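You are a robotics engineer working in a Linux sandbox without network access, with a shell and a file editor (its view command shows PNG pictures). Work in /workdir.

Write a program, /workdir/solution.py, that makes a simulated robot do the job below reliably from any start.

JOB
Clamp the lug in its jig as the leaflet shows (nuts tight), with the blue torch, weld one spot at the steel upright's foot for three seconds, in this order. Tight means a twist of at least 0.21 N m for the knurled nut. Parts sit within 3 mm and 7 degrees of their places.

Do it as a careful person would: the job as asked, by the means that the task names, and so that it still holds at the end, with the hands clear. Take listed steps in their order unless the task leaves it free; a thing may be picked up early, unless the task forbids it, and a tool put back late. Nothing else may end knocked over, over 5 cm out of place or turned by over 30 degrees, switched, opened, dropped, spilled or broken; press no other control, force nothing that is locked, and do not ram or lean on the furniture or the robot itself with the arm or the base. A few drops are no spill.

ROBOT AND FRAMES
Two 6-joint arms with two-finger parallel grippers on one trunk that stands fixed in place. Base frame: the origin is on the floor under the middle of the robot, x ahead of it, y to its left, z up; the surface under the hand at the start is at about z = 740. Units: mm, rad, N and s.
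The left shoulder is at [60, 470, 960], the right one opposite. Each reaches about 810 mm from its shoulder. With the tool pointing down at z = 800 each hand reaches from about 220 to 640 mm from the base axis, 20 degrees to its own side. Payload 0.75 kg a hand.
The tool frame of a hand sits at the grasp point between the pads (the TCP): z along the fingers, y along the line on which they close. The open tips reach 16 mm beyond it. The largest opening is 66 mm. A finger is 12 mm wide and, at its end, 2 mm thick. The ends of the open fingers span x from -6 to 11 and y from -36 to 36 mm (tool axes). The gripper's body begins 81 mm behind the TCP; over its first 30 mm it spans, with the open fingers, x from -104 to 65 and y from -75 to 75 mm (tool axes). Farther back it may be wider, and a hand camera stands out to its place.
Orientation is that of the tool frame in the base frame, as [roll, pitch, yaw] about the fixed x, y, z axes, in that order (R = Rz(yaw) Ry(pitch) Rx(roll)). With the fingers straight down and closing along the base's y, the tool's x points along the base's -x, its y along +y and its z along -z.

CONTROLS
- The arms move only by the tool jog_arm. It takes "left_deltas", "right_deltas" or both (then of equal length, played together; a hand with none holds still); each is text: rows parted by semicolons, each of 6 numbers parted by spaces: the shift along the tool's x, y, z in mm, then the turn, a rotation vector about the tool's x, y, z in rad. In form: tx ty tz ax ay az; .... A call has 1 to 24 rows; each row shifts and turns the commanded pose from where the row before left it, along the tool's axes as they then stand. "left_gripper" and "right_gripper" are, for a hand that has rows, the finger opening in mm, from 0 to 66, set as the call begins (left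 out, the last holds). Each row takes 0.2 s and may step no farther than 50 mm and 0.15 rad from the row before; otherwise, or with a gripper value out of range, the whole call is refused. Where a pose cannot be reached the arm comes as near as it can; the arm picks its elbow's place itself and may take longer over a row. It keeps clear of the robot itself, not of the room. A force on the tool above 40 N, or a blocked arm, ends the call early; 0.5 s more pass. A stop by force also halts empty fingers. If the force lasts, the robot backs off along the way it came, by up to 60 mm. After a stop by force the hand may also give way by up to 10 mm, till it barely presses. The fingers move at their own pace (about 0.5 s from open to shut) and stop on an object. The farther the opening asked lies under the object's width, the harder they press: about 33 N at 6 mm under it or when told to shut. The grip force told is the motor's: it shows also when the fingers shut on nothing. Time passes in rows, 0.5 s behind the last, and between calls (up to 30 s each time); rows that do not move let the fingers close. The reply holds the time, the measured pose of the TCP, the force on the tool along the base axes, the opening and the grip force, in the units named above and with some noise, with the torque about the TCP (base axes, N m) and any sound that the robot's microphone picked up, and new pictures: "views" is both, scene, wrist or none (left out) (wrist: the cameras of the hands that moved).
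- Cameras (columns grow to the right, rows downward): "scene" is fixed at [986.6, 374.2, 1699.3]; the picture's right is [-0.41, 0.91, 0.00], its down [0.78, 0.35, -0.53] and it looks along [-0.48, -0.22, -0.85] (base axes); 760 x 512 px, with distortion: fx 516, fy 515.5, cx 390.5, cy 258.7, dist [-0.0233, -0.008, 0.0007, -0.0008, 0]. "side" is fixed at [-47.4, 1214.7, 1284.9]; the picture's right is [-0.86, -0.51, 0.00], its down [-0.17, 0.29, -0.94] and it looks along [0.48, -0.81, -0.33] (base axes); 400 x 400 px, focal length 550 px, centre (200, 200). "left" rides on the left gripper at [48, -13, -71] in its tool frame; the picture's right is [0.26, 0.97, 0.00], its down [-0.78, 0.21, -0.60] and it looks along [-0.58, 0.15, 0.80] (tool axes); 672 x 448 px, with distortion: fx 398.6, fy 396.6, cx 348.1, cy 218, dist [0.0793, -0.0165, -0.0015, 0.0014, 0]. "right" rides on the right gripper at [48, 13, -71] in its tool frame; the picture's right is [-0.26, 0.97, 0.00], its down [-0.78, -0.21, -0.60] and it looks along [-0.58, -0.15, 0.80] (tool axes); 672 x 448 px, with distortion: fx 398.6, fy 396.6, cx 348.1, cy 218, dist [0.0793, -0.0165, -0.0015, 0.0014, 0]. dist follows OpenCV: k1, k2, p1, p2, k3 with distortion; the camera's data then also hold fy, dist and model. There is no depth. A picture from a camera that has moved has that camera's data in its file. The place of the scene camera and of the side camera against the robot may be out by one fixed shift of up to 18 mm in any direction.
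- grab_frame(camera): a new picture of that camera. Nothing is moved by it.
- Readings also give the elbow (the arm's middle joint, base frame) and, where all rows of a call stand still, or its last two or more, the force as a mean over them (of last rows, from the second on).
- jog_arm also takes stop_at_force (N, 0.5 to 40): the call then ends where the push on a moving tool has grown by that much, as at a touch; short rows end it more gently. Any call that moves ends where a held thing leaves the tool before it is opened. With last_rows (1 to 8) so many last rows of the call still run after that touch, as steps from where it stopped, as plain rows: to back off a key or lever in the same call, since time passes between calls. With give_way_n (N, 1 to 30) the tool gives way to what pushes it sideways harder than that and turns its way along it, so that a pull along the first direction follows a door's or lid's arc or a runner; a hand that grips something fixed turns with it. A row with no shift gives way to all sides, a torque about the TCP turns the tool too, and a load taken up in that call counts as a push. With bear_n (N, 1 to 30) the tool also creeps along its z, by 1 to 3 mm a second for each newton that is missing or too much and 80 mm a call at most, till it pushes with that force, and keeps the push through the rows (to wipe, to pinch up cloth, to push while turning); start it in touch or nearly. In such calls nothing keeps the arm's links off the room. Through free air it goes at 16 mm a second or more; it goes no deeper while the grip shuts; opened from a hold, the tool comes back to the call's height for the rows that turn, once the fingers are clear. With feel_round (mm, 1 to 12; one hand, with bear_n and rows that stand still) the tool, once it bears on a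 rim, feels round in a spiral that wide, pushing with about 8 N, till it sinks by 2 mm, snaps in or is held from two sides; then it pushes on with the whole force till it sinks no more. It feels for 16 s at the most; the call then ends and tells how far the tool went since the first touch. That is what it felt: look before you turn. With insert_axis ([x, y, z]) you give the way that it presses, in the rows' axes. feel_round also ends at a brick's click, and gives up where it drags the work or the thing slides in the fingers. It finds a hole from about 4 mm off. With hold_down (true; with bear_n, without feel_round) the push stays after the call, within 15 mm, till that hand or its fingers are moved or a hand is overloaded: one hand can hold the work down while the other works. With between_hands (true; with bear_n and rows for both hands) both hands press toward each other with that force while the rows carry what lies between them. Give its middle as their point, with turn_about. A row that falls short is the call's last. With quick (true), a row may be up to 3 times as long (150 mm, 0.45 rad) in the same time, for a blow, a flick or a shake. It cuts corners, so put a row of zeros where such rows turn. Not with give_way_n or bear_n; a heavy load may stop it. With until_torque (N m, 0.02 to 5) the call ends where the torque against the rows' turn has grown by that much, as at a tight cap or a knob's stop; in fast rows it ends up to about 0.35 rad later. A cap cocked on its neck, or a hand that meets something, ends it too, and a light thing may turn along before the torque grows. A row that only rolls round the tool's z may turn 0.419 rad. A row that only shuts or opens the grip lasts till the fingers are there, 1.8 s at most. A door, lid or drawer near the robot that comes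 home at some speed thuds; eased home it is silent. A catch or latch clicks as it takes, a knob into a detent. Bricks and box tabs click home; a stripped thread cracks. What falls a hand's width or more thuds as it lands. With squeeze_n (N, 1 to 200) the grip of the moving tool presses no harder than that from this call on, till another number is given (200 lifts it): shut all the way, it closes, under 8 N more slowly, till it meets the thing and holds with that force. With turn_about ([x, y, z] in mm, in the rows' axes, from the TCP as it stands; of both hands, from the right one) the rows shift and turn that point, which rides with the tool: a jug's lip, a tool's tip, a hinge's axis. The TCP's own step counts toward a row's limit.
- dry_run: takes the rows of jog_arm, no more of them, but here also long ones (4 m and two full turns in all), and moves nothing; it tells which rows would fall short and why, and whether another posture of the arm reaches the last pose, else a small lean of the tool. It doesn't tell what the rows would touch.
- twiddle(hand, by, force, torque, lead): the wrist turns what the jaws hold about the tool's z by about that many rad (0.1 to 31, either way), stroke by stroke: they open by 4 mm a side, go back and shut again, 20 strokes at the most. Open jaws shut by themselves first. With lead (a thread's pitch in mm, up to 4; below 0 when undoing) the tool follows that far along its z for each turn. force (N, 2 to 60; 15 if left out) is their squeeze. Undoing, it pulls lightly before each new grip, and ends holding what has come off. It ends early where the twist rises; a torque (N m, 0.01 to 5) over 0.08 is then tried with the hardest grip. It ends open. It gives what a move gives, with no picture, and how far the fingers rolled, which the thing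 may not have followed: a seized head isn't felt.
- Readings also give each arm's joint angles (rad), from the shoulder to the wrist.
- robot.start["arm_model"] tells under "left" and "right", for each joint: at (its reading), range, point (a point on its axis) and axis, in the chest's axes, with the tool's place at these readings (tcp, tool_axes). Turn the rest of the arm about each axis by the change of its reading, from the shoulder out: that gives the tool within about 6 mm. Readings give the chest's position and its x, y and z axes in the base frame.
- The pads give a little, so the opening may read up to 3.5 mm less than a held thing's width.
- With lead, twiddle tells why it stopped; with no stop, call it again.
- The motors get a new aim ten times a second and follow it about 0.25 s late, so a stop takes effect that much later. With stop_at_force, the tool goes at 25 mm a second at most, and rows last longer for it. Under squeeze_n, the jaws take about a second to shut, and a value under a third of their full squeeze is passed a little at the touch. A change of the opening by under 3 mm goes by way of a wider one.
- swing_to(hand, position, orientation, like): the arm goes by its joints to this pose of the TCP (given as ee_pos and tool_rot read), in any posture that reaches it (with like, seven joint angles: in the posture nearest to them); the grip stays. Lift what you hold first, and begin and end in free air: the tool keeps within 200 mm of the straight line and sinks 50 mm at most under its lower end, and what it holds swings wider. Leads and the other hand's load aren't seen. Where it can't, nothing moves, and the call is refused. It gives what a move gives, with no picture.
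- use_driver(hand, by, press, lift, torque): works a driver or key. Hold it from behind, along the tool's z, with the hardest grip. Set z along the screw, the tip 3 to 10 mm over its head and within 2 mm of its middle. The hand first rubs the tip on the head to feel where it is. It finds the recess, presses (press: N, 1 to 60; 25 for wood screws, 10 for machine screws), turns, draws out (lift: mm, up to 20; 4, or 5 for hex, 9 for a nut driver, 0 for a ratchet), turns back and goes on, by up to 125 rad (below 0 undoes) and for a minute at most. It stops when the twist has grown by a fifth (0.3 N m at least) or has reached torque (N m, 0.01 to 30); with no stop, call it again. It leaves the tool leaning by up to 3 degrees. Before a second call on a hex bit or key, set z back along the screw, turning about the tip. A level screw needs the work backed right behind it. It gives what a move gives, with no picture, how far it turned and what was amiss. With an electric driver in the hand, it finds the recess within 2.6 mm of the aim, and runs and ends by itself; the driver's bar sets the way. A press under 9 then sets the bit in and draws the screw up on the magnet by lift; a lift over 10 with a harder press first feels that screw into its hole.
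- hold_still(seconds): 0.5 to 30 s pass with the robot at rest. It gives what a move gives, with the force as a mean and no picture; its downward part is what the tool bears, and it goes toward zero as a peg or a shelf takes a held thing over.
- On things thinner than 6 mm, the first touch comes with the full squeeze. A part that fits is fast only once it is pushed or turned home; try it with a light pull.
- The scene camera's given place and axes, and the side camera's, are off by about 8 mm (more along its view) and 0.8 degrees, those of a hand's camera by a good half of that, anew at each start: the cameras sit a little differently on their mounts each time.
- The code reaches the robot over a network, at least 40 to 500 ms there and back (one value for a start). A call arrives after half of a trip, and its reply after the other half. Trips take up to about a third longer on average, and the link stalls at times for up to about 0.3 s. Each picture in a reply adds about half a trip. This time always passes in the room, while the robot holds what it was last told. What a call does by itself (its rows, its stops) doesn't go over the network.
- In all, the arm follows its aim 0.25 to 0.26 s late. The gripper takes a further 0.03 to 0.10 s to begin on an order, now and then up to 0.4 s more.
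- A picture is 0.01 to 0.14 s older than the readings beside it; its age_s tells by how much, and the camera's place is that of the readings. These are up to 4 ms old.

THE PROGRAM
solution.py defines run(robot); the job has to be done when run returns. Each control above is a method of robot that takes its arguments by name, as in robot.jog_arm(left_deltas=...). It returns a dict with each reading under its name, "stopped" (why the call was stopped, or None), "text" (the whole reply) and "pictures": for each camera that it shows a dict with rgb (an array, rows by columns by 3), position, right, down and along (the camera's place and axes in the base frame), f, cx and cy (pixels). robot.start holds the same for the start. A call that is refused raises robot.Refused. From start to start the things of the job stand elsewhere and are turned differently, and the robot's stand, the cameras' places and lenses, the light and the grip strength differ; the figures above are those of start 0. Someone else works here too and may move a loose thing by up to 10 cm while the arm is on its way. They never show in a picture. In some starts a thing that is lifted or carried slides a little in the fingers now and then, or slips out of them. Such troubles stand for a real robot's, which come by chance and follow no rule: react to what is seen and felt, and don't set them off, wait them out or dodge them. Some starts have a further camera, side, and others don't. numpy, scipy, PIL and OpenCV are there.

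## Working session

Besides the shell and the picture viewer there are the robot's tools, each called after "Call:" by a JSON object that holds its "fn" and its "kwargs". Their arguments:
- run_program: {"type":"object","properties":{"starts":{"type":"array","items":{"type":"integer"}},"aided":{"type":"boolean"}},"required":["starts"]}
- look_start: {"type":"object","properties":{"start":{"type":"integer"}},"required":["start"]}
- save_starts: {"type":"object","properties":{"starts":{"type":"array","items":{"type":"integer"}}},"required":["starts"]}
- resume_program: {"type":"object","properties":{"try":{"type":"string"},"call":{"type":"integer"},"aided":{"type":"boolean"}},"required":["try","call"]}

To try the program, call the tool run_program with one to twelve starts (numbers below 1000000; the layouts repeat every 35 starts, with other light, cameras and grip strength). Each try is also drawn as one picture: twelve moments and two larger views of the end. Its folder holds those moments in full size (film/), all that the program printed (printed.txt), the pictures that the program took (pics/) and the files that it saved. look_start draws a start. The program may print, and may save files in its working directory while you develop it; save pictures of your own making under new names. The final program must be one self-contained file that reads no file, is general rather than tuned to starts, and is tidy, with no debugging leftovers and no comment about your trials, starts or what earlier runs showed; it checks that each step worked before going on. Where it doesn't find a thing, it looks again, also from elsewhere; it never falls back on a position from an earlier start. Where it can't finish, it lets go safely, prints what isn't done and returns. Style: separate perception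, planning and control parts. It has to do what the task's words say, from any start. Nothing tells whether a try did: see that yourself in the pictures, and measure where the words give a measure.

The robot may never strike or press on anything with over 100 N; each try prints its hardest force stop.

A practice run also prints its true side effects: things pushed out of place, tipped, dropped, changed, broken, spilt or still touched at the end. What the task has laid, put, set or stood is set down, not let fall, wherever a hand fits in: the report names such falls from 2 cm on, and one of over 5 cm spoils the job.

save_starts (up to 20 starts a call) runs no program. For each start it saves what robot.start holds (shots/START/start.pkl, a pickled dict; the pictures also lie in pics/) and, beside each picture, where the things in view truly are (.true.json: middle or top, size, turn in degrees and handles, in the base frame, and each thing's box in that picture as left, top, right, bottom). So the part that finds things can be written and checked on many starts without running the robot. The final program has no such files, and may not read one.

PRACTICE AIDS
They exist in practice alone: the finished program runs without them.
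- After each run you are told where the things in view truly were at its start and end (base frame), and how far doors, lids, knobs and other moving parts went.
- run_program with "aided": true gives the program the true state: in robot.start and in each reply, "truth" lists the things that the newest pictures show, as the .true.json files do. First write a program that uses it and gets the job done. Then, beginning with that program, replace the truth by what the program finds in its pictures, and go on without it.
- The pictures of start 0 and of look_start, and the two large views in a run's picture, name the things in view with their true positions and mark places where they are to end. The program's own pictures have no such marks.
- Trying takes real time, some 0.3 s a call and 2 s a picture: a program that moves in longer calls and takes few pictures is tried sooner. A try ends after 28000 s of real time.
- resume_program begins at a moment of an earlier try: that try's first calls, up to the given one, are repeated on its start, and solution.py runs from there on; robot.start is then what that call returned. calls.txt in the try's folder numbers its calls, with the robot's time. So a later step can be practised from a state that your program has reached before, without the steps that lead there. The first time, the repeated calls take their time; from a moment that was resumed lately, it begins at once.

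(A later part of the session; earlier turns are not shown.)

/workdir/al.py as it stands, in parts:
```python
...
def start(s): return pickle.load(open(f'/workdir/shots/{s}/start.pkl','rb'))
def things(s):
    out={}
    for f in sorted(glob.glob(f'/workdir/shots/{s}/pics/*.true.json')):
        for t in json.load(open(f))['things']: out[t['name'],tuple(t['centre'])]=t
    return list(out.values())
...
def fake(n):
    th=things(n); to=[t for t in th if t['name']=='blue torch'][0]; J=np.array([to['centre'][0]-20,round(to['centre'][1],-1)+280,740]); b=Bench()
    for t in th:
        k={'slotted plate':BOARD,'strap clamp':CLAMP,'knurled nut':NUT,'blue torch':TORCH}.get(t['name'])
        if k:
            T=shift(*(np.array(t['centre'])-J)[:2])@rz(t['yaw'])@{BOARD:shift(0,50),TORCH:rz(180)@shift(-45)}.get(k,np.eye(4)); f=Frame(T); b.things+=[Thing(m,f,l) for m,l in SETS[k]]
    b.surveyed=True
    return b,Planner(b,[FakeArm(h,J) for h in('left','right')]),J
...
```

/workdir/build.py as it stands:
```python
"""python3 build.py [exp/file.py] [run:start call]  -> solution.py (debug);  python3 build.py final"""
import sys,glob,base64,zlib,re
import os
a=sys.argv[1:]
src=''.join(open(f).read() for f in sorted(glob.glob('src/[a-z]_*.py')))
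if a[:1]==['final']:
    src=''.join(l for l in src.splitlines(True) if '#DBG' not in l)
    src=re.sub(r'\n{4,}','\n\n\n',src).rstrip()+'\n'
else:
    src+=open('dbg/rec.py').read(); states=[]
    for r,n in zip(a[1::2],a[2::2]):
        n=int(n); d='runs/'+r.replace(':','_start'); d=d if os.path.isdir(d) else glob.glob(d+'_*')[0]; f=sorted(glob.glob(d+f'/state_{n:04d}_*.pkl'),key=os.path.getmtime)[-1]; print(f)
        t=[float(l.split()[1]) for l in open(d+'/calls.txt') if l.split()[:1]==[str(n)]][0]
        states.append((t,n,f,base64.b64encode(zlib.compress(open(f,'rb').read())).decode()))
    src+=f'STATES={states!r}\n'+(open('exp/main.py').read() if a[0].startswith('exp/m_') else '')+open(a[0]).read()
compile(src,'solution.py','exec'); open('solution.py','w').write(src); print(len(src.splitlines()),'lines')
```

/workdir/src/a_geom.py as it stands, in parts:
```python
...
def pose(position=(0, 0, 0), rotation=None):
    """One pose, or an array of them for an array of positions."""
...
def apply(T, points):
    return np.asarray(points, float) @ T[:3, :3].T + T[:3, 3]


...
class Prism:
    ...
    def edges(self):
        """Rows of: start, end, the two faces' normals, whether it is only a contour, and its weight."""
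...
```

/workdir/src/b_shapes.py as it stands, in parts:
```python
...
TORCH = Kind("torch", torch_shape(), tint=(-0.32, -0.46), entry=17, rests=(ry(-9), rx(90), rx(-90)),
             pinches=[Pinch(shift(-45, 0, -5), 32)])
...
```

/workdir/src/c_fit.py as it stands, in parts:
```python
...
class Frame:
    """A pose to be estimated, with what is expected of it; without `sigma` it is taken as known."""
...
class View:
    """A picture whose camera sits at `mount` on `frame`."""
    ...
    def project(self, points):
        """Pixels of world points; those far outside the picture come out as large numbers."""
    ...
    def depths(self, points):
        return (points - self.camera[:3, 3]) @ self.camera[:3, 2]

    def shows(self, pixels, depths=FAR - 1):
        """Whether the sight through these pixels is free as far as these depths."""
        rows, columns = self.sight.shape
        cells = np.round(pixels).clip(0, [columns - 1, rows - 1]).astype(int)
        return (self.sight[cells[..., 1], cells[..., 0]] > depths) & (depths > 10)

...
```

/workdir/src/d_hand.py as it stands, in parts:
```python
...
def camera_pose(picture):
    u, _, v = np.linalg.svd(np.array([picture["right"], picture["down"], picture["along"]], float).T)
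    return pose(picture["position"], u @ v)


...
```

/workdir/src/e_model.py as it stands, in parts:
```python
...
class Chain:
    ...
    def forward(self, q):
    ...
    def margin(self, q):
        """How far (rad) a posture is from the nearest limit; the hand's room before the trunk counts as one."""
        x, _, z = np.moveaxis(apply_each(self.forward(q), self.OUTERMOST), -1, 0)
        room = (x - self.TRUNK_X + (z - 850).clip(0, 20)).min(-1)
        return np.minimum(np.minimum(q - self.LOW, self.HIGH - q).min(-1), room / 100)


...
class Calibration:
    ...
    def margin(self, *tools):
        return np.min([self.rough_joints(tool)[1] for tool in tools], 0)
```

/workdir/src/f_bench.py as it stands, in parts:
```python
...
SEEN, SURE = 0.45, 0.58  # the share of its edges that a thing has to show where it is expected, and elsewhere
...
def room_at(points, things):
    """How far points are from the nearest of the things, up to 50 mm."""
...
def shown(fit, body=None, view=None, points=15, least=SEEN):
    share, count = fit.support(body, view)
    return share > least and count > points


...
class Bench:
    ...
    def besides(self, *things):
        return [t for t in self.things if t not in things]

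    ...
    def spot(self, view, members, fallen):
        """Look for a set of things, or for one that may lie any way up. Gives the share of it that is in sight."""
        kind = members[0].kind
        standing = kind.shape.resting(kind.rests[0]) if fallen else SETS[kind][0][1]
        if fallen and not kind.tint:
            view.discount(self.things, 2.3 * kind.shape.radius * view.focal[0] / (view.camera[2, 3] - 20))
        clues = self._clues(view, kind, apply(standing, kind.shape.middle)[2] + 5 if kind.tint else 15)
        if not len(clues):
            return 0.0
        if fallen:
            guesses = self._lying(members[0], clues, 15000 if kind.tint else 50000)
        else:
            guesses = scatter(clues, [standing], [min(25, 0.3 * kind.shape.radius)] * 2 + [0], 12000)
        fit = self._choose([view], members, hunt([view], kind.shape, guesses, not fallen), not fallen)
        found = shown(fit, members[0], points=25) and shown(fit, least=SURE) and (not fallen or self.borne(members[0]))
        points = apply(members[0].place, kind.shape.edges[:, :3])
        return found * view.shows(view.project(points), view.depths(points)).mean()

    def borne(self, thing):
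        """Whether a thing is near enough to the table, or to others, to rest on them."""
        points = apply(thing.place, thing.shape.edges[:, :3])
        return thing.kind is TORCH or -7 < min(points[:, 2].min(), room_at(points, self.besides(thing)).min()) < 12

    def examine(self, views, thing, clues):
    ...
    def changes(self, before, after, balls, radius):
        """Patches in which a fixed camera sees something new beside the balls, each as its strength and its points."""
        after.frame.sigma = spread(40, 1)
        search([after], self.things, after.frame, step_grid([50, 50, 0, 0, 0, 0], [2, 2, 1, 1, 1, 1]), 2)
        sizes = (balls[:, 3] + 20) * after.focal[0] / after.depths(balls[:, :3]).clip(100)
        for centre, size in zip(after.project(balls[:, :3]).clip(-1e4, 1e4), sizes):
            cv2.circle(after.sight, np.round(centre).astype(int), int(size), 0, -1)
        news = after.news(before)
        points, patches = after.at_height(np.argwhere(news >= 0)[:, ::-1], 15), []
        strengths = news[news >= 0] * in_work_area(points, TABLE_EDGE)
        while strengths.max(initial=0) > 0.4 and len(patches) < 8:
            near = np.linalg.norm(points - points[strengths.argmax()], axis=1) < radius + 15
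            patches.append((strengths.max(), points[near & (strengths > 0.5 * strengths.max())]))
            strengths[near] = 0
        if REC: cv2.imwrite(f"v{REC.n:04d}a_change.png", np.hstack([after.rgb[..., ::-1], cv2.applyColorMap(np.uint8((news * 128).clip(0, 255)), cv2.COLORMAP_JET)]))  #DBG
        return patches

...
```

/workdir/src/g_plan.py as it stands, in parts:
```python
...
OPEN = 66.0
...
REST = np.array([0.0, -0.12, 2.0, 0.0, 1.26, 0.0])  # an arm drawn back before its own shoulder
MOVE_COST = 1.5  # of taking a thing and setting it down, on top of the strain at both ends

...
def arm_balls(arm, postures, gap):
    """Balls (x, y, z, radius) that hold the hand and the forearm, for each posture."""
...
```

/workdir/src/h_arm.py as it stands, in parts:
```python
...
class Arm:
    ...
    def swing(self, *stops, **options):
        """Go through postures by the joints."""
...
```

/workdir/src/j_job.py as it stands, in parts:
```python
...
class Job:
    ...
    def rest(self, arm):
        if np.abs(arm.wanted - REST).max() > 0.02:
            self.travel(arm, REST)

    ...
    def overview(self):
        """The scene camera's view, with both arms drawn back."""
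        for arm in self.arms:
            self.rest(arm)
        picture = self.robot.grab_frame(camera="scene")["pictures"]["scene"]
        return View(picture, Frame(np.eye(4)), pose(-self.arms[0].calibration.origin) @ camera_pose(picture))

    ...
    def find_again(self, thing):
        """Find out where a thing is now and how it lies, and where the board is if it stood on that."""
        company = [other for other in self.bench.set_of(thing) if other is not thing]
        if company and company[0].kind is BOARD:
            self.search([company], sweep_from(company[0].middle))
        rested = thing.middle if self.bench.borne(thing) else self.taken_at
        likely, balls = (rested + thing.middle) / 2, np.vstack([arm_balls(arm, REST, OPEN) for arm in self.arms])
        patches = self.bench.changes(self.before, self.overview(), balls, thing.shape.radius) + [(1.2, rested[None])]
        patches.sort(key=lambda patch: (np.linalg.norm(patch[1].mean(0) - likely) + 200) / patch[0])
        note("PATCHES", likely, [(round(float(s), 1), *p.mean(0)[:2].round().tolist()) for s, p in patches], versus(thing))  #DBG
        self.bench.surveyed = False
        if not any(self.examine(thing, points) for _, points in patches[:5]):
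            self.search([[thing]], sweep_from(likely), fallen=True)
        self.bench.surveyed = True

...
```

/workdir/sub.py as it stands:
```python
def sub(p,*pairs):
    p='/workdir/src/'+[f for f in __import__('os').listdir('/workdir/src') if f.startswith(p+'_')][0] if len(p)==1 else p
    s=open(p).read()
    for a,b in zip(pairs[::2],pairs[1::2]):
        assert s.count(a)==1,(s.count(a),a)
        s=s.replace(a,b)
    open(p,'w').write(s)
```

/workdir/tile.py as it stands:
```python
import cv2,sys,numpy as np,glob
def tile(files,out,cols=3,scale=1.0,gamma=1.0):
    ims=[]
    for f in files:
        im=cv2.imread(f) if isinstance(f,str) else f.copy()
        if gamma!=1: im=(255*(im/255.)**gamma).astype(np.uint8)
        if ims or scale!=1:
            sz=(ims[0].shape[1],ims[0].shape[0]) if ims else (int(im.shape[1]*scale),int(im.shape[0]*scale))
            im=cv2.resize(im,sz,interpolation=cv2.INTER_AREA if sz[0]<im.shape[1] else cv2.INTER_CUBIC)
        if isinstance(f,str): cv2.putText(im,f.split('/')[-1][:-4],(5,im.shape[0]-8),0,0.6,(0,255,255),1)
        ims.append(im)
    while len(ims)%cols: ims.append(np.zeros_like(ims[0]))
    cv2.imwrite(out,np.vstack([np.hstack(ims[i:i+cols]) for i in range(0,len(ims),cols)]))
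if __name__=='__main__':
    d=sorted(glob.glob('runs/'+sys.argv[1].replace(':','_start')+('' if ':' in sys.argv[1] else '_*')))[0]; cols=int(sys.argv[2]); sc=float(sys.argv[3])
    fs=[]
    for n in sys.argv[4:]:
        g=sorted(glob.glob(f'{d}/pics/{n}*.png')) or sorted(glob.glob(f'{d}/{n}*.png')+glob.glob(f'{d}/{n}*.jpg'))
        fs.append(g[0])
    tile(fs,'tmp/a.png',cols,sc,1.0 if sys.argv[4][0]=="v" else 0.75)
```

```bash
cd /workdir; W=200 ./pr 040:1108 170 200; ls runs/040_start1108 | grep -E "^v01[78]"
```

```text
170 choose upright [242.39 255.68 -9.11 8.58 -60.25 -97.78] [0.77 110, 0.83 133, 0.18 197] [-3.4 0. 2.7 -0.6 -0.7 -0.9 -0.9 0.6 -0.9 0.6 -1.] TRUE [4. 170. 3.] -114.0 90
172 choose upright [21.06 156.38 -9.98 37.96 -87.26 -79.19] [0.81 121] [4.6 3.8 1.5 3.2 2.8 -1.7 3.6 1.2 3.5 -1.1] TRUE [4. 170. 3.] -114.0 90
174 choose upright [23.75 158.19 -2.43 57.41 -87.57 -85.5] [0.81 139] [4.8 4.8 -0.1 2.9 2.4 1.9 1.6 1.4 0.1 -1.4] TRUE [4. 170. 3.] -114.0 90
176 choose upright [-56.12 321.59 70.29 19.02 -16.51 30.69] [0.92 78] [3.4 2.1 4.6 4.1 -0.3 -0.6 2.7 1.4 3.2 -1.2] TRUE [4. 170. 3.] -114.0 90
178 choose upright [26.4 158.98 -3.73 50.98 -79.84 -91.21] [0.90 177] [6.2 5.3 6.2 5.6 5.7 5.2 5.1 5.9 2.7 6.6] TRUE [4. 170. 3.] -114.0 90
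180 choose upright [26.42 157.83 -3.44 52.63 -83.97 -88.48] [0.90 147] [6. 5.8 5.8 3.3 4.5 1.8 4.8 2.4 1.4 2.5] TRUE [4. 170. 3.] -114.0 90
182 choose upright [-63.95 110.08 41.18 -98.89 89.34 66.59] [0.72 98] [1.5 3.2 1. 1.4 1.4 1. 2. 1.7 0.7 3.] TRUE [4. 170. 3.] -114.0 90
189 choose upright [-26.3 115.6 -2.27 29.97 -105.95 -110.62] [0.30 169, 0.34 142, 0.20 73] [-6.3 -3.7 -2. -2.4 -2.7 -4. -5.2 -4.7 -4.8 -3.7 -3.] TRUE [4. 170. 3.] -114.0 90
191 choose upright [208.5 168.06 36.65 -39.06 -73.78 -94.09] [0.87 154] [3.5 5.9 4.1 4.6 4.9 4.5 4. 5.2 4.8 3.5] TRUE [4. 170. 3.] -114.0 90
199 choose upright [206.97 234.3 29.67 41.09 -98.46 96.39] [0.57 172, 0.81 178, 0.15 179] [-6.2 1.7 0.3 1.8 -0.3 0.8 2.4 1.4 1.4 0.7 0.2] TRUE [4. 170. 3.] -114.0 90
v0170a_upright.png
v0170b_upright.png
v0170c_upright.png
v0172a_upright.png
v0174a_upright.png
v0176a_upright.png
v0178a_upright.png
v0180a_upright.png
v0182a_upright.png
v0189a_upright.png
v0189b_upright.png
v0189c_upright.png
```

```bash
cd /workdir; python3 tile.py 040:1108 2 1 v0178a_upright v0191a_upright; W=200 ./pr 040:1090 246 284
```

```text
248 choose gusset [-88.7 464.19 9.15 35.78 85.87 -46.46] [0.48 69, 0.53 77, 0.75 43] [-3.4 0. 2.2 0.3 -0.2 -0.1 -0.2 -1. -1.3 0.4 -0.7] TRUE [28. 366. 31.] -52.0 0
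258 choose gusset [-201.8 402.8 21.43 -3.49 -127.2 -124.79] [0.42 117, 0.19 105, 0.58 113] [-5.7 -1.2 -2.3 -1.1 -2.1 0. -1.3 -1.5 -2.3 -3. -2.3] TRUE [28. 366. 31.] -52.0 0
260 choose gusset [58.81 175.72 -6.18 106.14 -24.74 107.77] [0.84 76] [3.6 3.4 0.7 3.1 3.8 2.8 3.3 0.5 1.5 2.1] TRUE [75. 171. 3.] -95.0 90
262 choose gusset [56.37 172.27 -16.82 103.12 -11.46 102.59] [0.93 64] [4.3 0.4 4.1 2.1 3.3 0.7 0.7 1.2 0.6 0.4] TRUE [75. 171. 3.] -95.0 90
264 choose gusset [-37.48 469.59 15.6 -20.2 -98.55 73.04] [0.97 55] [3.1 1.3 4.2 1.1 2.1 2.6 2.8 2.8 1. 2.3] TRUE [28. 366. 31.] -52.0 0
271 choose gusset [-37.67 466.13 -0.14 -56.42 -94.11 102.03] [0.71 46, 0.90 55, 0.77 56] [-3. 5. 1.4 0.4 0.7 0.8 -0.6 2.8 0.8 0.2 -0.3] TRUE [28. 366. 31.] -52.0 0
273 choose gusset [213.06 290.77 2.2 3.15 -2.13 -89.23] [0.53 20] [-0.5 0.5 -0.2 0.6 -0.8 0. -0.1 0.5 0.2 0.2] TRUE [75. 171. 3.] -95.0 90
275 choose gusset [279.44 95.46 34.15 -126.03 -63.35 -22.42] [0.88 48] [2.7 2.8 2.5 2.3 2.6 2.1 3.3 2.5 2.7 3.3] TRUE [75. 171. 3.] -95.0 90
282 choose gusset [271.58 98.19 9.03 -108.81 -43.46 4.55] [0.77 58, 0.82 81, 0.74 59] [-3.4 5.1 4.8 4.7 3.7 4.2 5.4 2.7 4.7 3.2 3.5] TRUE [75. 171. 3.] -95.0 90
284 choose gusset [-66.08 19.94 27.4 12.56 -16.79 177.42] [0.57 75] [1.5 1.3 1.5 0.2 1.1 0.2 0.7 0.3 0.8 0.4] TRUE [75. 171. 3.] -95.0 90
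```

View /workdir/tmp/a.png

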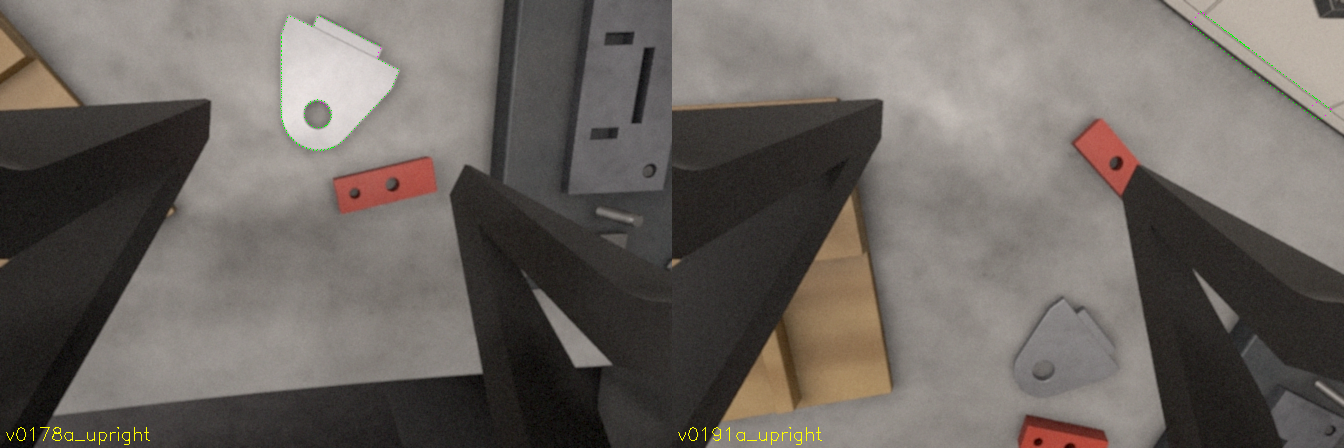

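```bash
cd /workdir; W=150 ./pr 040:1103 197 345 | grep -E "SINK|SET|TROUBLE|HEARD|STOP" | head -70
```

```text
211 SINK [-4.5 -0.37 12.75 1.1 1.16 -0.57] pressed 0.0 0 q1 1.244
214 SINK [1.78 -0.3 11.61 1.56 -0.07 -0.16] pressed 0.0 0 q1 1.257
217 SINK [3.05 -0.22 9.52 7.27 -0.89 1.92] pressed 0.0 0 q1 1.258
220 SINK [-1.63 0.82 7.66 7.34 -1.06 2.86] pressed 0.0 1 q1 1.253
223 SINK [-2.7 0.46 10.1 2.4 -0.48 1.24] pressed 0.0 2 q1 1.251
226 SINK [1.48 0.72 10.25 2.92 -0.84 1.24] pressed 0.0 3 q1 1.259
229 SINK [-1.82 1.12 6.95 2.78 -0.21 1.29] pressed 0.0 4 q1 1.259
232 SINK [0.29 -0.31 9.64 3.14 -0.94 1.03] pressed 0.0 5 q1 1.262
235 SINK [-0.04 -0.35 7.2 3.68 -0.77 1.01] pressed 1.1 5 q1 1.266
238 SINK [0.35 -0.86 6.98 3.78 -0.81 1.25] pressed 4.3 5 q1 1.270
241 SINK [0.8 -0.89 6.96 4.21 -1. 0.99] pressed 7.5 5 q1 1.272
250 SINK [-2.35 -0.42 14.71 0.96 0.81 0.22] pressed 0.0 0 q1 1.294
253 SINK [0.1 -0.29 11.45 0.39 0.79 0.38] pressed 0.0 0 q1 1.316
256 SINK [-0.03 -0.17 9.23 -0.09 0.52 0.51] pressed 0.0 0 q1 1.321
259 SINK [-0.54 0.01 6.11 -0.55 0.65 0.61] pressed 0.4 0 q1 1.328
262 SINK [0.81 -0.13 6.1 -0.78 0.53 0.62] pressed 0.4 1 q1 1.332
265 SINK [-1.02 0.84 5.78 -1.55 1.2 1.23] pressed 0.1 2 q1 1.325
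268 SINK [1.78 -0.53 5.89 -1.19 0.48 0.77] pressed 3.7 2 q1 1.338
271 SINK [0.81 0.23 6.18 -0.95 0.74 1.13] pressed 4.0 3 q1 1.333
274 SINK [0.55 0.34 6.4 -1.15 0.88 1.18] pressed 4.2 4 q1 1.331
277 SINK [1.51 -0.4 5.8 -1.17 0.54 0.71] pressed 6.9 4 q1 1.339
286 SINK [-2.81 -0.23 13.14 0.23 0.64 0.43] pressed 0.0 0 q1 1.298
289 SINK [1.13 -1.24 14.87 5.78 0.47 -2.03] pressed 0.0 0 q1 1.317
292 SINK [-0.31 1.9 14.37 7.7 0.5 -2.24] pressed 0.0 0 q1 1.324
295 SINK [-1.81 -1.4 8.38 7.78 0.73 -2.28] pressed 0.0 0 q1 1.337
298 SINK [1.61 -0.74 8.5 7.55 0.29 -0.83] pressed 0.1 1 q1 1.344
301 SINK [0.63 0.2 8.75 7.77 0.57 0.7] pressed 0.4 2 q1 1.341
304 SINK [2.02 0.19 8.7 7.64 0.01 0.65] pressed 3.8 2 q1 1.342
307 SINK [-0.25 -0.12 7.49 -2.42 0.52 0.35] pressed 2.6 3 q1 1.338
310 SINK [-0.88 -3.03 8.22 -2.76 0.34 0.04] pressed 6.8 3 q1 1.344
319 SINK [-0.48 -1.56 11.58 -5.14 1.44 1.69] pressed 0.0 0 q1 1.366
322 SINK [-0.19 -0.96 11.22 -3.72 0.27 0.32] pressed 0.0 0 q1 1.369
325 SINK [1.14 0.35 6.75 -5.25 0.44 1.61] pressed 0.0 1 q1 1.369
328 SINK [-4.23 -1.73 7.42 -4.24 0.51 0.6] pressed 0.7 2 q1 1.368
331 SINK [-0.27 0.19 11.28 -5.59 0.1 1.56] pressed 0.0 3 q1 1.368
334 SINK [-0.33 0.02 7.75 -5.62 0.29 1.54] pressed 0.0 3 q1 1.374
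337 SINK [0.23 -0.25 4.29 -5.89 0.27 1.82] pressed 0.0 3 q1 1.386
340 SINK [0.78 -0.32 3.51 -6.35 0.34 1.94] pressed 5.0 3 q1 1.394
345 SET upright False 0.26 324 [-1.24 -0.3 6.3 1.72 0.87 -0.33]
345 TROUBLE the upright does not rest on its seat
```

```bash
cd /workdir; cat src/b_shapes.py | sed -n 1,161p
```

```text
# ======================================================================================
# The things of the job. Each frame has z up and its origin on the face that the thing rests on.
# ======================================================================================

JIG_TOP = 20.0
PLATE_TOP = JIG_TOP + 8.0
STUD_X, STUD_TOP = 73.7, JIG_TOP + 27.5
NOZZLE = shift(84) @ ry(135) @ shift(z=71.5)  # the nozzle's mouth on the torch, with z pointing out of it
CRADLE = shift(z=76)  # the torch in its stand


def block(x, y, length, width, z0, z1, **trust):
    return Prism(rectangle(x, y, length, width), z0, z1, **trust)


def peg(x, y, diameter, flat, z0, z1):
    """A pin whose chamfer leaves a flat top."""
    return [Prism(circle(x, y, diameter), z0, z1 - 0.8, top=0, foot=0.3, sides=0.6),
            Prism(circle(x, y, flat), z1 - 0.8, z1, foot=0, sides=0)]


def jig_shape():
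    prisms = [block(0, 0, 249.6, 129.6, 0, JIG_TOP - 0.9, foot=0.4)]
    for end in (-1, 1):
        prisms += peg(48 * end, -19, 7.6, 6.2, JIG_TOP, JIG_TOP + 7)
        prisms += peg(STUD_X * end, 0, 7.7, 6.4, JIG_TOP, STUD_TOP)
        prisms += peg(98 * end, 0, 5.9, 4.8, PLATE_TOP, JIG_TOP + 18.7)
        prisms += [block(98 * end, 0, 23.0, 25.2, JIG_TOP, PLATE_TOP - 0.2, foot=0.4)]
        prisms += [Prism(circle(112.3 * end, y, 10.2), JIG_TOP, JIG_TOP + 3.6, top=0.5, foot=0, sides=0)
                   for y in (-52.4, 52.4)]
    return Shape(*prisms)


def board_shape():
    return Shape(block(0, 0, 190, 190, 0, 7.7), block(0, 45, 190, 80, 7.7, 16.2),
                 *[block(x, -50, 8, 70, 7.7, 20, top=0.5, foot=0.3) for x in (-35, 35)],
                 *[block(x, 45, 6, length, 16.2, 16.3, top=1e-6, foot=0, sides=0)
                   for x, length in ((-60, 40), (0, 16), (60, 16))])


def plate_shape():
    holes = [circle(x, -19, 8.6) for x in (-48, 48)] + [rectangle(x, 12, 6.6, 16.6) for x in (-25, 25)]
    return Shape(Prism(rectangle(0, 0, 120, 58), 0, 8, holes + [rectangle(0, -6, 40.6, 6.6)], foot=0.5))


def gusset_shape():
    outline = [(-15, 0), (-8, 0), (-8, -7.4), (8, -7.4), (8, 0), (15, 0), (15, 9.8), (-5, 36.2), (-15, 36.2)]
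    return Shape(Prism(outline, -3, 3, place=rz(90) @ rx(90)))


def upright_shape():
    arc = np.radians(np.linspace(21, 159, 13))
    side = np.array([(20, -7.4), (20, 0), (35, 0), (35, 11.8)])
    outline = np.vstack([side, 21.8 * np.c_[np.cos(arc), np.sin(arc)] + [0, 42.4], side[::-1] * [-1, 1]])
    return Shape(Prism(outline, -3, 3, [circle(0, 43.2, 16.3)], rx(90)))


def torch_shape():
    """The torch's origin lies on the handle's axis under the trigger, and x points to the nozzle."""
    def rounded(size, radius):
        return np.vstack([circle(x, y, 2 * radius, phase=180 + 90 * k)[:7]
                          for k, (x, y) in enumerate(rectangle(0, 0, size - 2 * radius, size - 2 * radius))])
    return Shape(Prism(rounded(32, 8.6), -107, 15, place=ry(90), top=0, foot=0),
                 Prism(rounded(24, 4), -112, 20, place=ry(90), top=0.3, foot=0.3, sides=0),
                 block(0, 0, 35.3, 15.6, 16, 22.4, sides=0),
                 Prism(circle(0, 0, 18), -141, -113, place=ry(90), top=0, foot=0, sides=0),
                 Prism(circle(0, 0, 21.8), 21, 37.6, place=ry(90), foot=0),
                 Prism(circle(0, 0, 11.8), 37.6, 80, place=ry(90), top=0),
                 Prism(circle(0, 0, 17.9), -44, -14, place=NOZZLE, top=0),
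                 Prism(circle(0, 0, 13.9), -3, 0, place=NOZZLE, foot=0))


def stand_shape():
    side = np.array([(22, 4.7), (22, 62), (28.4, 76.4), (24.2, 76.4), (17.5, 62), (17.5, 60)])
    fork = np.vstack([side, side[::-1] * [-1, 1]])
    return Shape(block(-41.5, 0, 137.6, 68.6, 0, 4.7, foot=0.5),
                 *[Prism(fork, x - 4, x + 4, place=rz(90) @ rx(90), top=0.5, foot=0.5) for x in (-92.2, 10.8)])


def hose_shape():
    """The room that the hose takes where it hangs from the torch in its stand to the table; it isn't looked for."""
    path = np.array([(83, 0, 76), (26, -2, 66), (-32, -18, 40), (-72, -52, 16), (-84, -88, 8)])
    return Shape(*[Prism(rectangle(0, 0, 28, 18), -4, np.linalg.norm(way) + 4, top=0, foot=0, sides=1e-6,
                         place=pose(start) @ rz(bearing(way)) @ ry(np.degrees(np.arccos(unit(way)[2]))))
                   for start, way in zip(path, np.diff(path, axis=0))])


@dataclass(eq=False)
class Pinch:
    """A way to hold a thing: the fingertips meet along the y axis of a frame, and come from its upper half."""
    frame: np.ndarray
    width: float
    cost: float = 0.0
    spare: float = 14.0  # how much wider the fingers come
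    lean: float = 90.0  # how far they may lean about that axis
    level: bool = False  # whether the hand has to work level to set the thing upright


@dataclass(eq=False)
class Kind:
    name: str
    shape: Shape
    tint: tuple = None  # the logarithms of red over green and of green over blue
    pinches: tuple = ()
    rests: tuple = (shift(),)  # the attitudes in which it stays on a table, the upright one first
    twins: tuple = (shift(),)  # turns that leave it the same
    entry: float = 0.0  # how high above its seat it meets its pins or its slot
    caught: float = 0.0  # from what height on these guide it
    depth: float = 0.0  # to what height it sinks by itself
    aside: float = 0.0  # how far along y it keeps off its neighbours on the way down


JIG = Kind("jig", jig_shape())
STAND = Kind("stand", stand_shape())
HOSE = Kind("hose", hose_shape())
BOARD = Kind("board", board_shape(), tint=(0.18, 0.29))
PLATE = Kind("plate", plate_shape(), entry=7, caught=6.7, twins=(shift(), shift(z=8) @ ry(180)),
             pinches=[Pinch(shift(x, 0, 6.5), 58, abs(x) / 30) for x in (0, -25, 25)])
CLAMP = Kind("clamp", Shape(Prism(rectangle(0, 0, 62, 22), 0, 12, [circle(-4, 0, 9), circle(20, 0, 7)])),
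             tint=(0.8, 0.1), entry=19.5, caught=11.3, twins=(shift(), shift(z=12) @ rx(180)),
             rests=(shift(), rx(90), ry(90), ry(-90)),
             pinches=[Pinch(shift(x, 0, z), 22, abs(x) / 150) for x, z in ((0, 7), (-12, 9), (-23, 9), (20, 9))]
             + [Pinch(shift(z=7) @ rz(90), 62, 2), Pinch(shift(z=6) @ rx(90), 12)])
NUT = Kind("nut", Shape(Prism(circle(0, 0, 29.0), 6, 18, [circle(0, 0, 9.2)]),
                        Prism(circle(0, 0, 16.4), 0, 6, [circle(0, 0, 9.2)], top=0)),
           tint=(0.16, 0.66), entry=8, caught=7, depth=6, twins=rz(np.arange(0, 360, 15)),
           rests=(shift(), ry(90), ry(180), ry(44)),
           pinches=[Pinch(shift(z=10.5) @ rx(side), 29.5) for side in (0, 180)])
UPRIGHT = Kind("upright", upright_shape(), entry=7.3, caught=4, aside=-4,
               twins=(shift(), rz(180)), rests=(shift(), rx(90), ry(111)),
               pinches=[Pinch(shift(z=56), 6), Pinch(shift(z=6) @ ry(180), 6, 2, lean=62)]
               + [Pinch(shift(15 * side, 0, 28) @ ry(69 * side), 6, 2, lean=45) for side in (-1, 1)]
               # lying flat, it is taken by its tab, or with one finger in its eye
               + [Pinch(shift(0, y, -7) @ rx(-90) @ rz(90), 40, 5.5 + y / 30, lean=62) for y in (0.6, 3)]
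               + [Pinch(shift(0, y, 14.2) @ rx(-90), 43.2, 4 + y / 30, spare=10, lean=41) for y in (0.6, 3)]
               + [Pinch(shift(z=43.2) @ ry(angle) @ shift(0, 0.5, 13.9) @ rx(-90), 15.3, 4, spare=10, lean=10, level=True)
                  for angle in (0, -35, 35, -69, 69)])
GUSSET = Kind("gusset", gusset_shape(), entry=7.3, caught=4, aside=9,
              rests=(shift(), ry(90), ry(-90), rx(90), rx(-127)),
              pinches=[Pinch(shift(0, -3, 16) @ rz(90), 6), Pinch(shift(0, -2, 6) @ rz(90) @ ry(180), 6, 2)]
              + [Pinch(shift(x, 0, 5), 30, 4 + abs(x) / 30) for x in (-3.6, -0.9, 0.9, 3.6)]
              + [Pinch(shift(3.3 * side, y, z) @ ry(90 * side) @ rz(angle), width, 5, lean=62)
                 for side in (-1, 1) for y, z, angle, width in ((0, 5, 0, 30), (-6.5, 14.4, 90, 43.6))])
TORCH = Kind("torch", torch_shape(), tint=(-0.32, -0.46), entry=17, rests=(ry(-9), rx(90), rx(-90)),
             pinches=[Pinch(shift(-45, 0, -5), 32)])

# What stands together at the start. The first of each set is found by its colour, which lies around the set's origin.
SETS = {BOARD: [(BOARD, shift()), (PLATE, shift(0, -50, 20)), (UPRIGHT, shift(-60, 45, 16.6) @ rz(90)),
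                (GUSSET, shift(0, 45.5, 16.6)), (GUSSET, shift(60, 45.5, 16.6))],
        TORCH: [(TORCH, shift(45) @ CRADLE), (STAND, shift(45)), (HOSE, shift(-180))],
        CLAMP: [(CLAMP, shift())],
        NUT: [(NUT, shift())]}

# The leaflet: each part and its seat on the jig, in order.
LEAFLET = [(PLATE, shift(z=JIG_TOP)),
           (CLAMP, shift(STUD_X + 4, 0, PLATE_TOP)), (CLAMP, rz(180) @ shift(STUD_X + 4, 0, PLATE_TOP)),
           (NUT, shift(STUD_X, 0, PLATE_TOP + 12)), (NUT, shift(-STUD_X, 0, PLATE_TOP + 12)),
           (UPRIGHT, shift(0, -6, PLATE_TOP)),
           (GUSSET, shift(25, 12.3, PLATE_TOP)), (GUSSET, shift(-25, 12.3, PLATE_TOP))]
CORNER = np.array([0.0, -9.0, PLATE_TOP])  # the upright's foot, on the side without gussets
```

```bash
cd /workdir; cat > tmp/x.py <<'E'
from sub import sub
sub('f','''        found = shown(fit, members[0], points=25) and shown(fit, least=SURE) and (not fallen or self.borne(members[0]))
''','''        found = shown(fit, members[0], points=25) and shown(fit, least=SURE) and self.borne(members[0], 25)
''','''    def borne(self, thing):
        """Whether a thing is near enough to the table, or to others, to rest on them."""
        points = apply(thing.place, thing.shape.edges[:, :3])
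        return thing.kind is TORCH or -7 < min(points[:, 2].min(), room_at(points, self.besides(thing)).min()) < 12
''','''    def borne(self, thing, doubt=7):
        """Whether a thing, whose place is in `doubt` by some mm, may rest on the table or on other things."""
        points = apply(thing.place, thing.shape.edges[:, :3])
        room = min(points[:, 2].min(), room_at(points, self.besides(thing)).min())
        return thing.kind is TORCH or -doubt < room < doubt + 5
''','''(balls[:, 3] + 20) *''','''(balls[:, 3] + 12) *''')
sub('g','''MOVE_COST =''','''ASIDE = REST + [0.7, 0, 0, 0, 0, 0]  # the left arm, out of the scene camera's sight of the parts
MOVE_COST =''')
sub('j','''        if np.abs(arm.wanted - REST).max() > 0.02:''','''        if min(np.abs(arm.wanted - posture).max() for posture in (REST, ASIDE)) > 0.02:''',
'''            self.rest(arm)
        picture =''','''            self.rest(arm)
        self.arms[0].swing(ASIDE)
        picture =''',
'''        likely, balls = (rested + thing.middle) / 2, np.vstack([arm_balls(arm, REST, OPEN) for arm in self.arms])
        patches = self.bench.changes(self.before, self.overview(), balls, thing.shape.radius) + [(1.2, rested[None])]
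''','''        likely, now = (rested + thing.middle) / 2, self.overview()
        balls = np.vstack([arm_balls(arm, arm.q, OPEN) for arm in self.arms])
        patches = self.bench.changes(self.before, now, balls, thing.shape.radius) + [(1.2, rested[None])]
''')
E
python3 - < tmp/x.py; cat > tmp/y.py <<'E'
from al import *
print(CAL['left'].chain.margin(ASIDE), CAL['left'].chain.forward(ASIDE)[:3,3])
out=[]
for n in range(35):
    b,pl,J=fake(n); p=start(n)['pictures']['scene']; v=View(p,Frame(np.eye(4)),pose(-J)@camera_pose(p))
    pts=np.moveaxis(np.mgrid[-150:151:10,-150:520:10,10:11],0,-1).reshape(-1,3).astype(float); px=v.project(pts); r=[]
    for q in (REST,ASIDE):
        balls=np.vstack([arm_balls(pl.arms[0],q,OPEN),arm_balls(pl.arms[1],REST,OPEN)])
        sizes=(balls[:,3]+12)*v.focal[0]/v.depths(balls[:,:3]).clip(100)
        hid=(np.linalg.norm(px[:,None]-v.project(balls[:,:3])[None],axis=-1)<sizes).any(1)|~v.shows(px)
        r.append(hid.mean())
    out.append(r); print(n,np.round(r,2),end='; ')
print(np.mean(out,0))
E
python3 - < tmp/y.py; cat exp/main.py; cat dbg/rec.py | head -80
```

```text
0.29026929339634705 [250.84 630.74 972.65]
0 [0. 0.]; 1 [0.11 0.01]; 2 [0.35 0.04]; 3 [0.43 0.2 ]; 4 [0. 0.]; 5 [0.39 0.34]; 6 [0. 0.]; 7 [0.71 0.35]; 8 [0.57 0.57]; 9 [0.78 0.93]; 10 [0. 0.]; 11 [0. 0.]; 12 [0.53 0.22]; 13 [0.33 0.1 ]; 14 [0.33 0.13]; 15 [0. 0.]; 16 [0. 0.]; 17 [0.37 0.07]; 18 [0. 0.]; 19 [0.02 0.02]; 20 [0.38 0.02]; 21 [0. 0.]; 22 [0. 0.]; 23 [0. 0.]; 24 [0.36 0.05]; 25 [0.64 0.72]; 26 [0.08 0.01]; 27 [0. 0.]; 28 [0.37 0.02]; 29 [0.05 0.05]; 30 [0.05 0.  ]; 31 [0.67 0.75]; 32 [0.13 0.  ]; 33 [0.5  0.34]; 34 [0.72 0.22]; [0.25 0.15]

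def begin(r):
    global JIG_AT
    if STATE: job=restore(STATE); JIG_AT=job.jig_at
    else:
        job=Job(r); to=[t for t in r.start.get('truth',[]) if t['name']=='blue torch']; job.done=[]
        JIG_AT=job.jig_at=np.array([round((to[0]['centre'][0]-465)/50)*50+445,round(to[0]['centre'][1],-1)+280,740]) if to else None
        job.survey(); checkpoint('survey',job)
    if 'trouble' in STATE_NAME:
        job.free_hands(); job.find_again(job.at_work); checkpoint('recovered',job)
    return job
def do(job,ks):
    for k in ks:
        if k not in job.done:
            name,step=job.steps()[k]; job.persist(step); job.done.append(k); checkpoint('step%d'%k,job)
def body(job):
    do(job,range(13)); job.free_hands(); print('ALL DONE')
def run(robot):
    global STATE,STATE_NAME
    _,N0,STATE_NAME,STATE=min(STATES+[(0,0,'',None)],key=lambda s:abs(s[0]-robot.start['time']))
    r=Rec(robot,N0)
    try: body(begin(r))
    except Exception: traceback.print_exc(file=sys.stdout)
    finally: r.save(); print('\n'*1500+' '*600)
import sys, pickle, time, base64, zlib, traceback
np.set_printoptions(precision=2, suppress=True, linewidth=170)
class Rec:
    def __init__(s, robot, n0=0):
        s.r = robot; s.log = []; s.start = robot.start; s.Refused = robot.Refused; s.n = n0; s.wait = 0; s.pics = 0; s.t0 = time.time(); s.add('start', {}, robot.start)
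        global REC; REC = s
    def add(s, n, k, r):
        r = dict(r); r['pictures'] = {c: {a: b for a, b in p.items() if a != 'rgb'} for c, p in r.get('pictures', {}).items()}
        s.pics += len(r['pictures'])
        s.log.append(dict(name=n, args=k, reply=r, n=s.n))
    def __getattr__(s, n):
        def f(**k):
            if time.time() - s.t0 > LIMIT: raise RuntimeError('real time limit')
            t = time.time(); r = getattr(s.r, n)(**k); s.wait += time.time() - t; s.n += 1; s.add(n, k, r); s.last = r
            return r
        return f
    def save(s):
        pickle.dump(s.log, open('log.pkl', 'wb'))
        print(f'calls {s.n} pics {s.pics} wait {s.wait:.0f} total {time.time()-s.t0:.0f}')
class _P(pickle.Pickler):
    def persistent_id(s, o):
        if isinstance(o, Rec): return 'REC'
        if isinstance(o, (Shape, Kind, type)):
            for k, v in globals().items():
                if v is o and (isinstance(o, (Shape, Kind)) or o.__module__ == Shape.__module__): return k
class _U(pickle.Unpickler):
    def persistent_load(s, k): return globals().get(k)
def checkpoint(name, state):
    _P(open(f'state_{REC.n:04d}_{name}.pkl', 'wb')).dump(state); print(f'== checkpoint {name} call {REC.n} t={time.time()-REC.t0:.0f}')
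def restore(blob):
    import io
    job = _U(io.BytesIO(zlib.decompress(base64.b64decode(blob)))).load()
    for t in job.bench.things + [a.held for a in job.arms if a.held] + [job.at_work] * bool(job.at_work): t.kind = globals()[t.kind.name.upper()]; t.shape = t.kind.shape
    if not hasattr(job, 'taken_at'): job.taken_at = np.zeros(3)
    return job
def six(T):
    s = to_step(T); return np.r_[s[:3], np.degrees(s[3:])]
def deg(s): return np.r_[s[:3], np.degrees(s[3:])]
def show(fit, label):
    if not REC: return
    for i, view in enumerate(fit.views):
        im = (255 * (view.rgb[:, :, ::-1] / 255.) ** 0.75).astype(np.uint8).copy()
        for t in fit.traces:
            if t.view is not view or not len(t.local): continue
            for p, f in zip(view.project(apply(t.body.frame.world, t.local)), t.match(1.0)[1]):
                x, y = int(round(p[0])), int(round(p[1]))
                if 0 <= x < im.shape[1] and 0 <= y < im.shape[0]: im[y, x] = (0, 255, 0) if f > 0.5 else (255, 0, 255)
        cv2.imwrite(f'v{REC.n:04d}{"abc"[i]}_{label}.png', im)
def truth(name):
    for e in REC.log[::-1]:
        out = [(t['centre'], t.get('yaw'), t.get('tilt')) for t in e['reply'].get('truth', []) if name in t['name']]
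        if out: return out
LIMIT = 5100; REC = None; JIG_AT = None
QUIET = [0]
def note(*a):
    if QUIET[0]: return
    print(REC.n if REC else '', *[str(x).replace('  ', ' ').replace('  ', ' ') if isinstance(x, np.ndarray) else x for x in a])
def describe(T):
    return 'head %.0f lean %.0f camz %.1f' % (bearing(T[:3, 2]) if T[2, 2] > -.999 else bearing(-T[:3, 0]), np.degrees(np.arccos(np.clip(-T[2, 2], -1, 1))), T[2, 0])
def versus(thing):
    if not REC: return ''
    tr = [t for e in REC.log[-2:] for t in e['reply'].get('truth', []) if t['name'].endswith(thing.kind.name)]
    if not tr or JIG_AT is None: return ''
    t = min(tr, key=lambda t: np.linalg.norm(np.array(t['centre']) - JIG_AT - thing.place[:3, 3]))
    return 'TRUE %s %s %s' % (np.array(t['centre']) - JIG_AT, t.get('yaw'), t.get('tilt'))
def ypr(T): return Rotation.from_matrix(T[:3, :3]).as_euler('ZYX', degrees=True).round()
def told_mount(hand):
    """Where the readings take a hand's camera to be in the tool frame."""
    side = 1 if hand == "left" else -1
    along = unit([-0.577, 0.153 * side, 0.802])
    right = unit(np.cross(along, [0, 0, 1]))
    return pose([48, -12.8 * side, -70.5], np.c_[right, np.cross(along, right), along])
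```

```bash
cd /workdir; python3 build.py exp/main.py
```

```text
2429 lines
```

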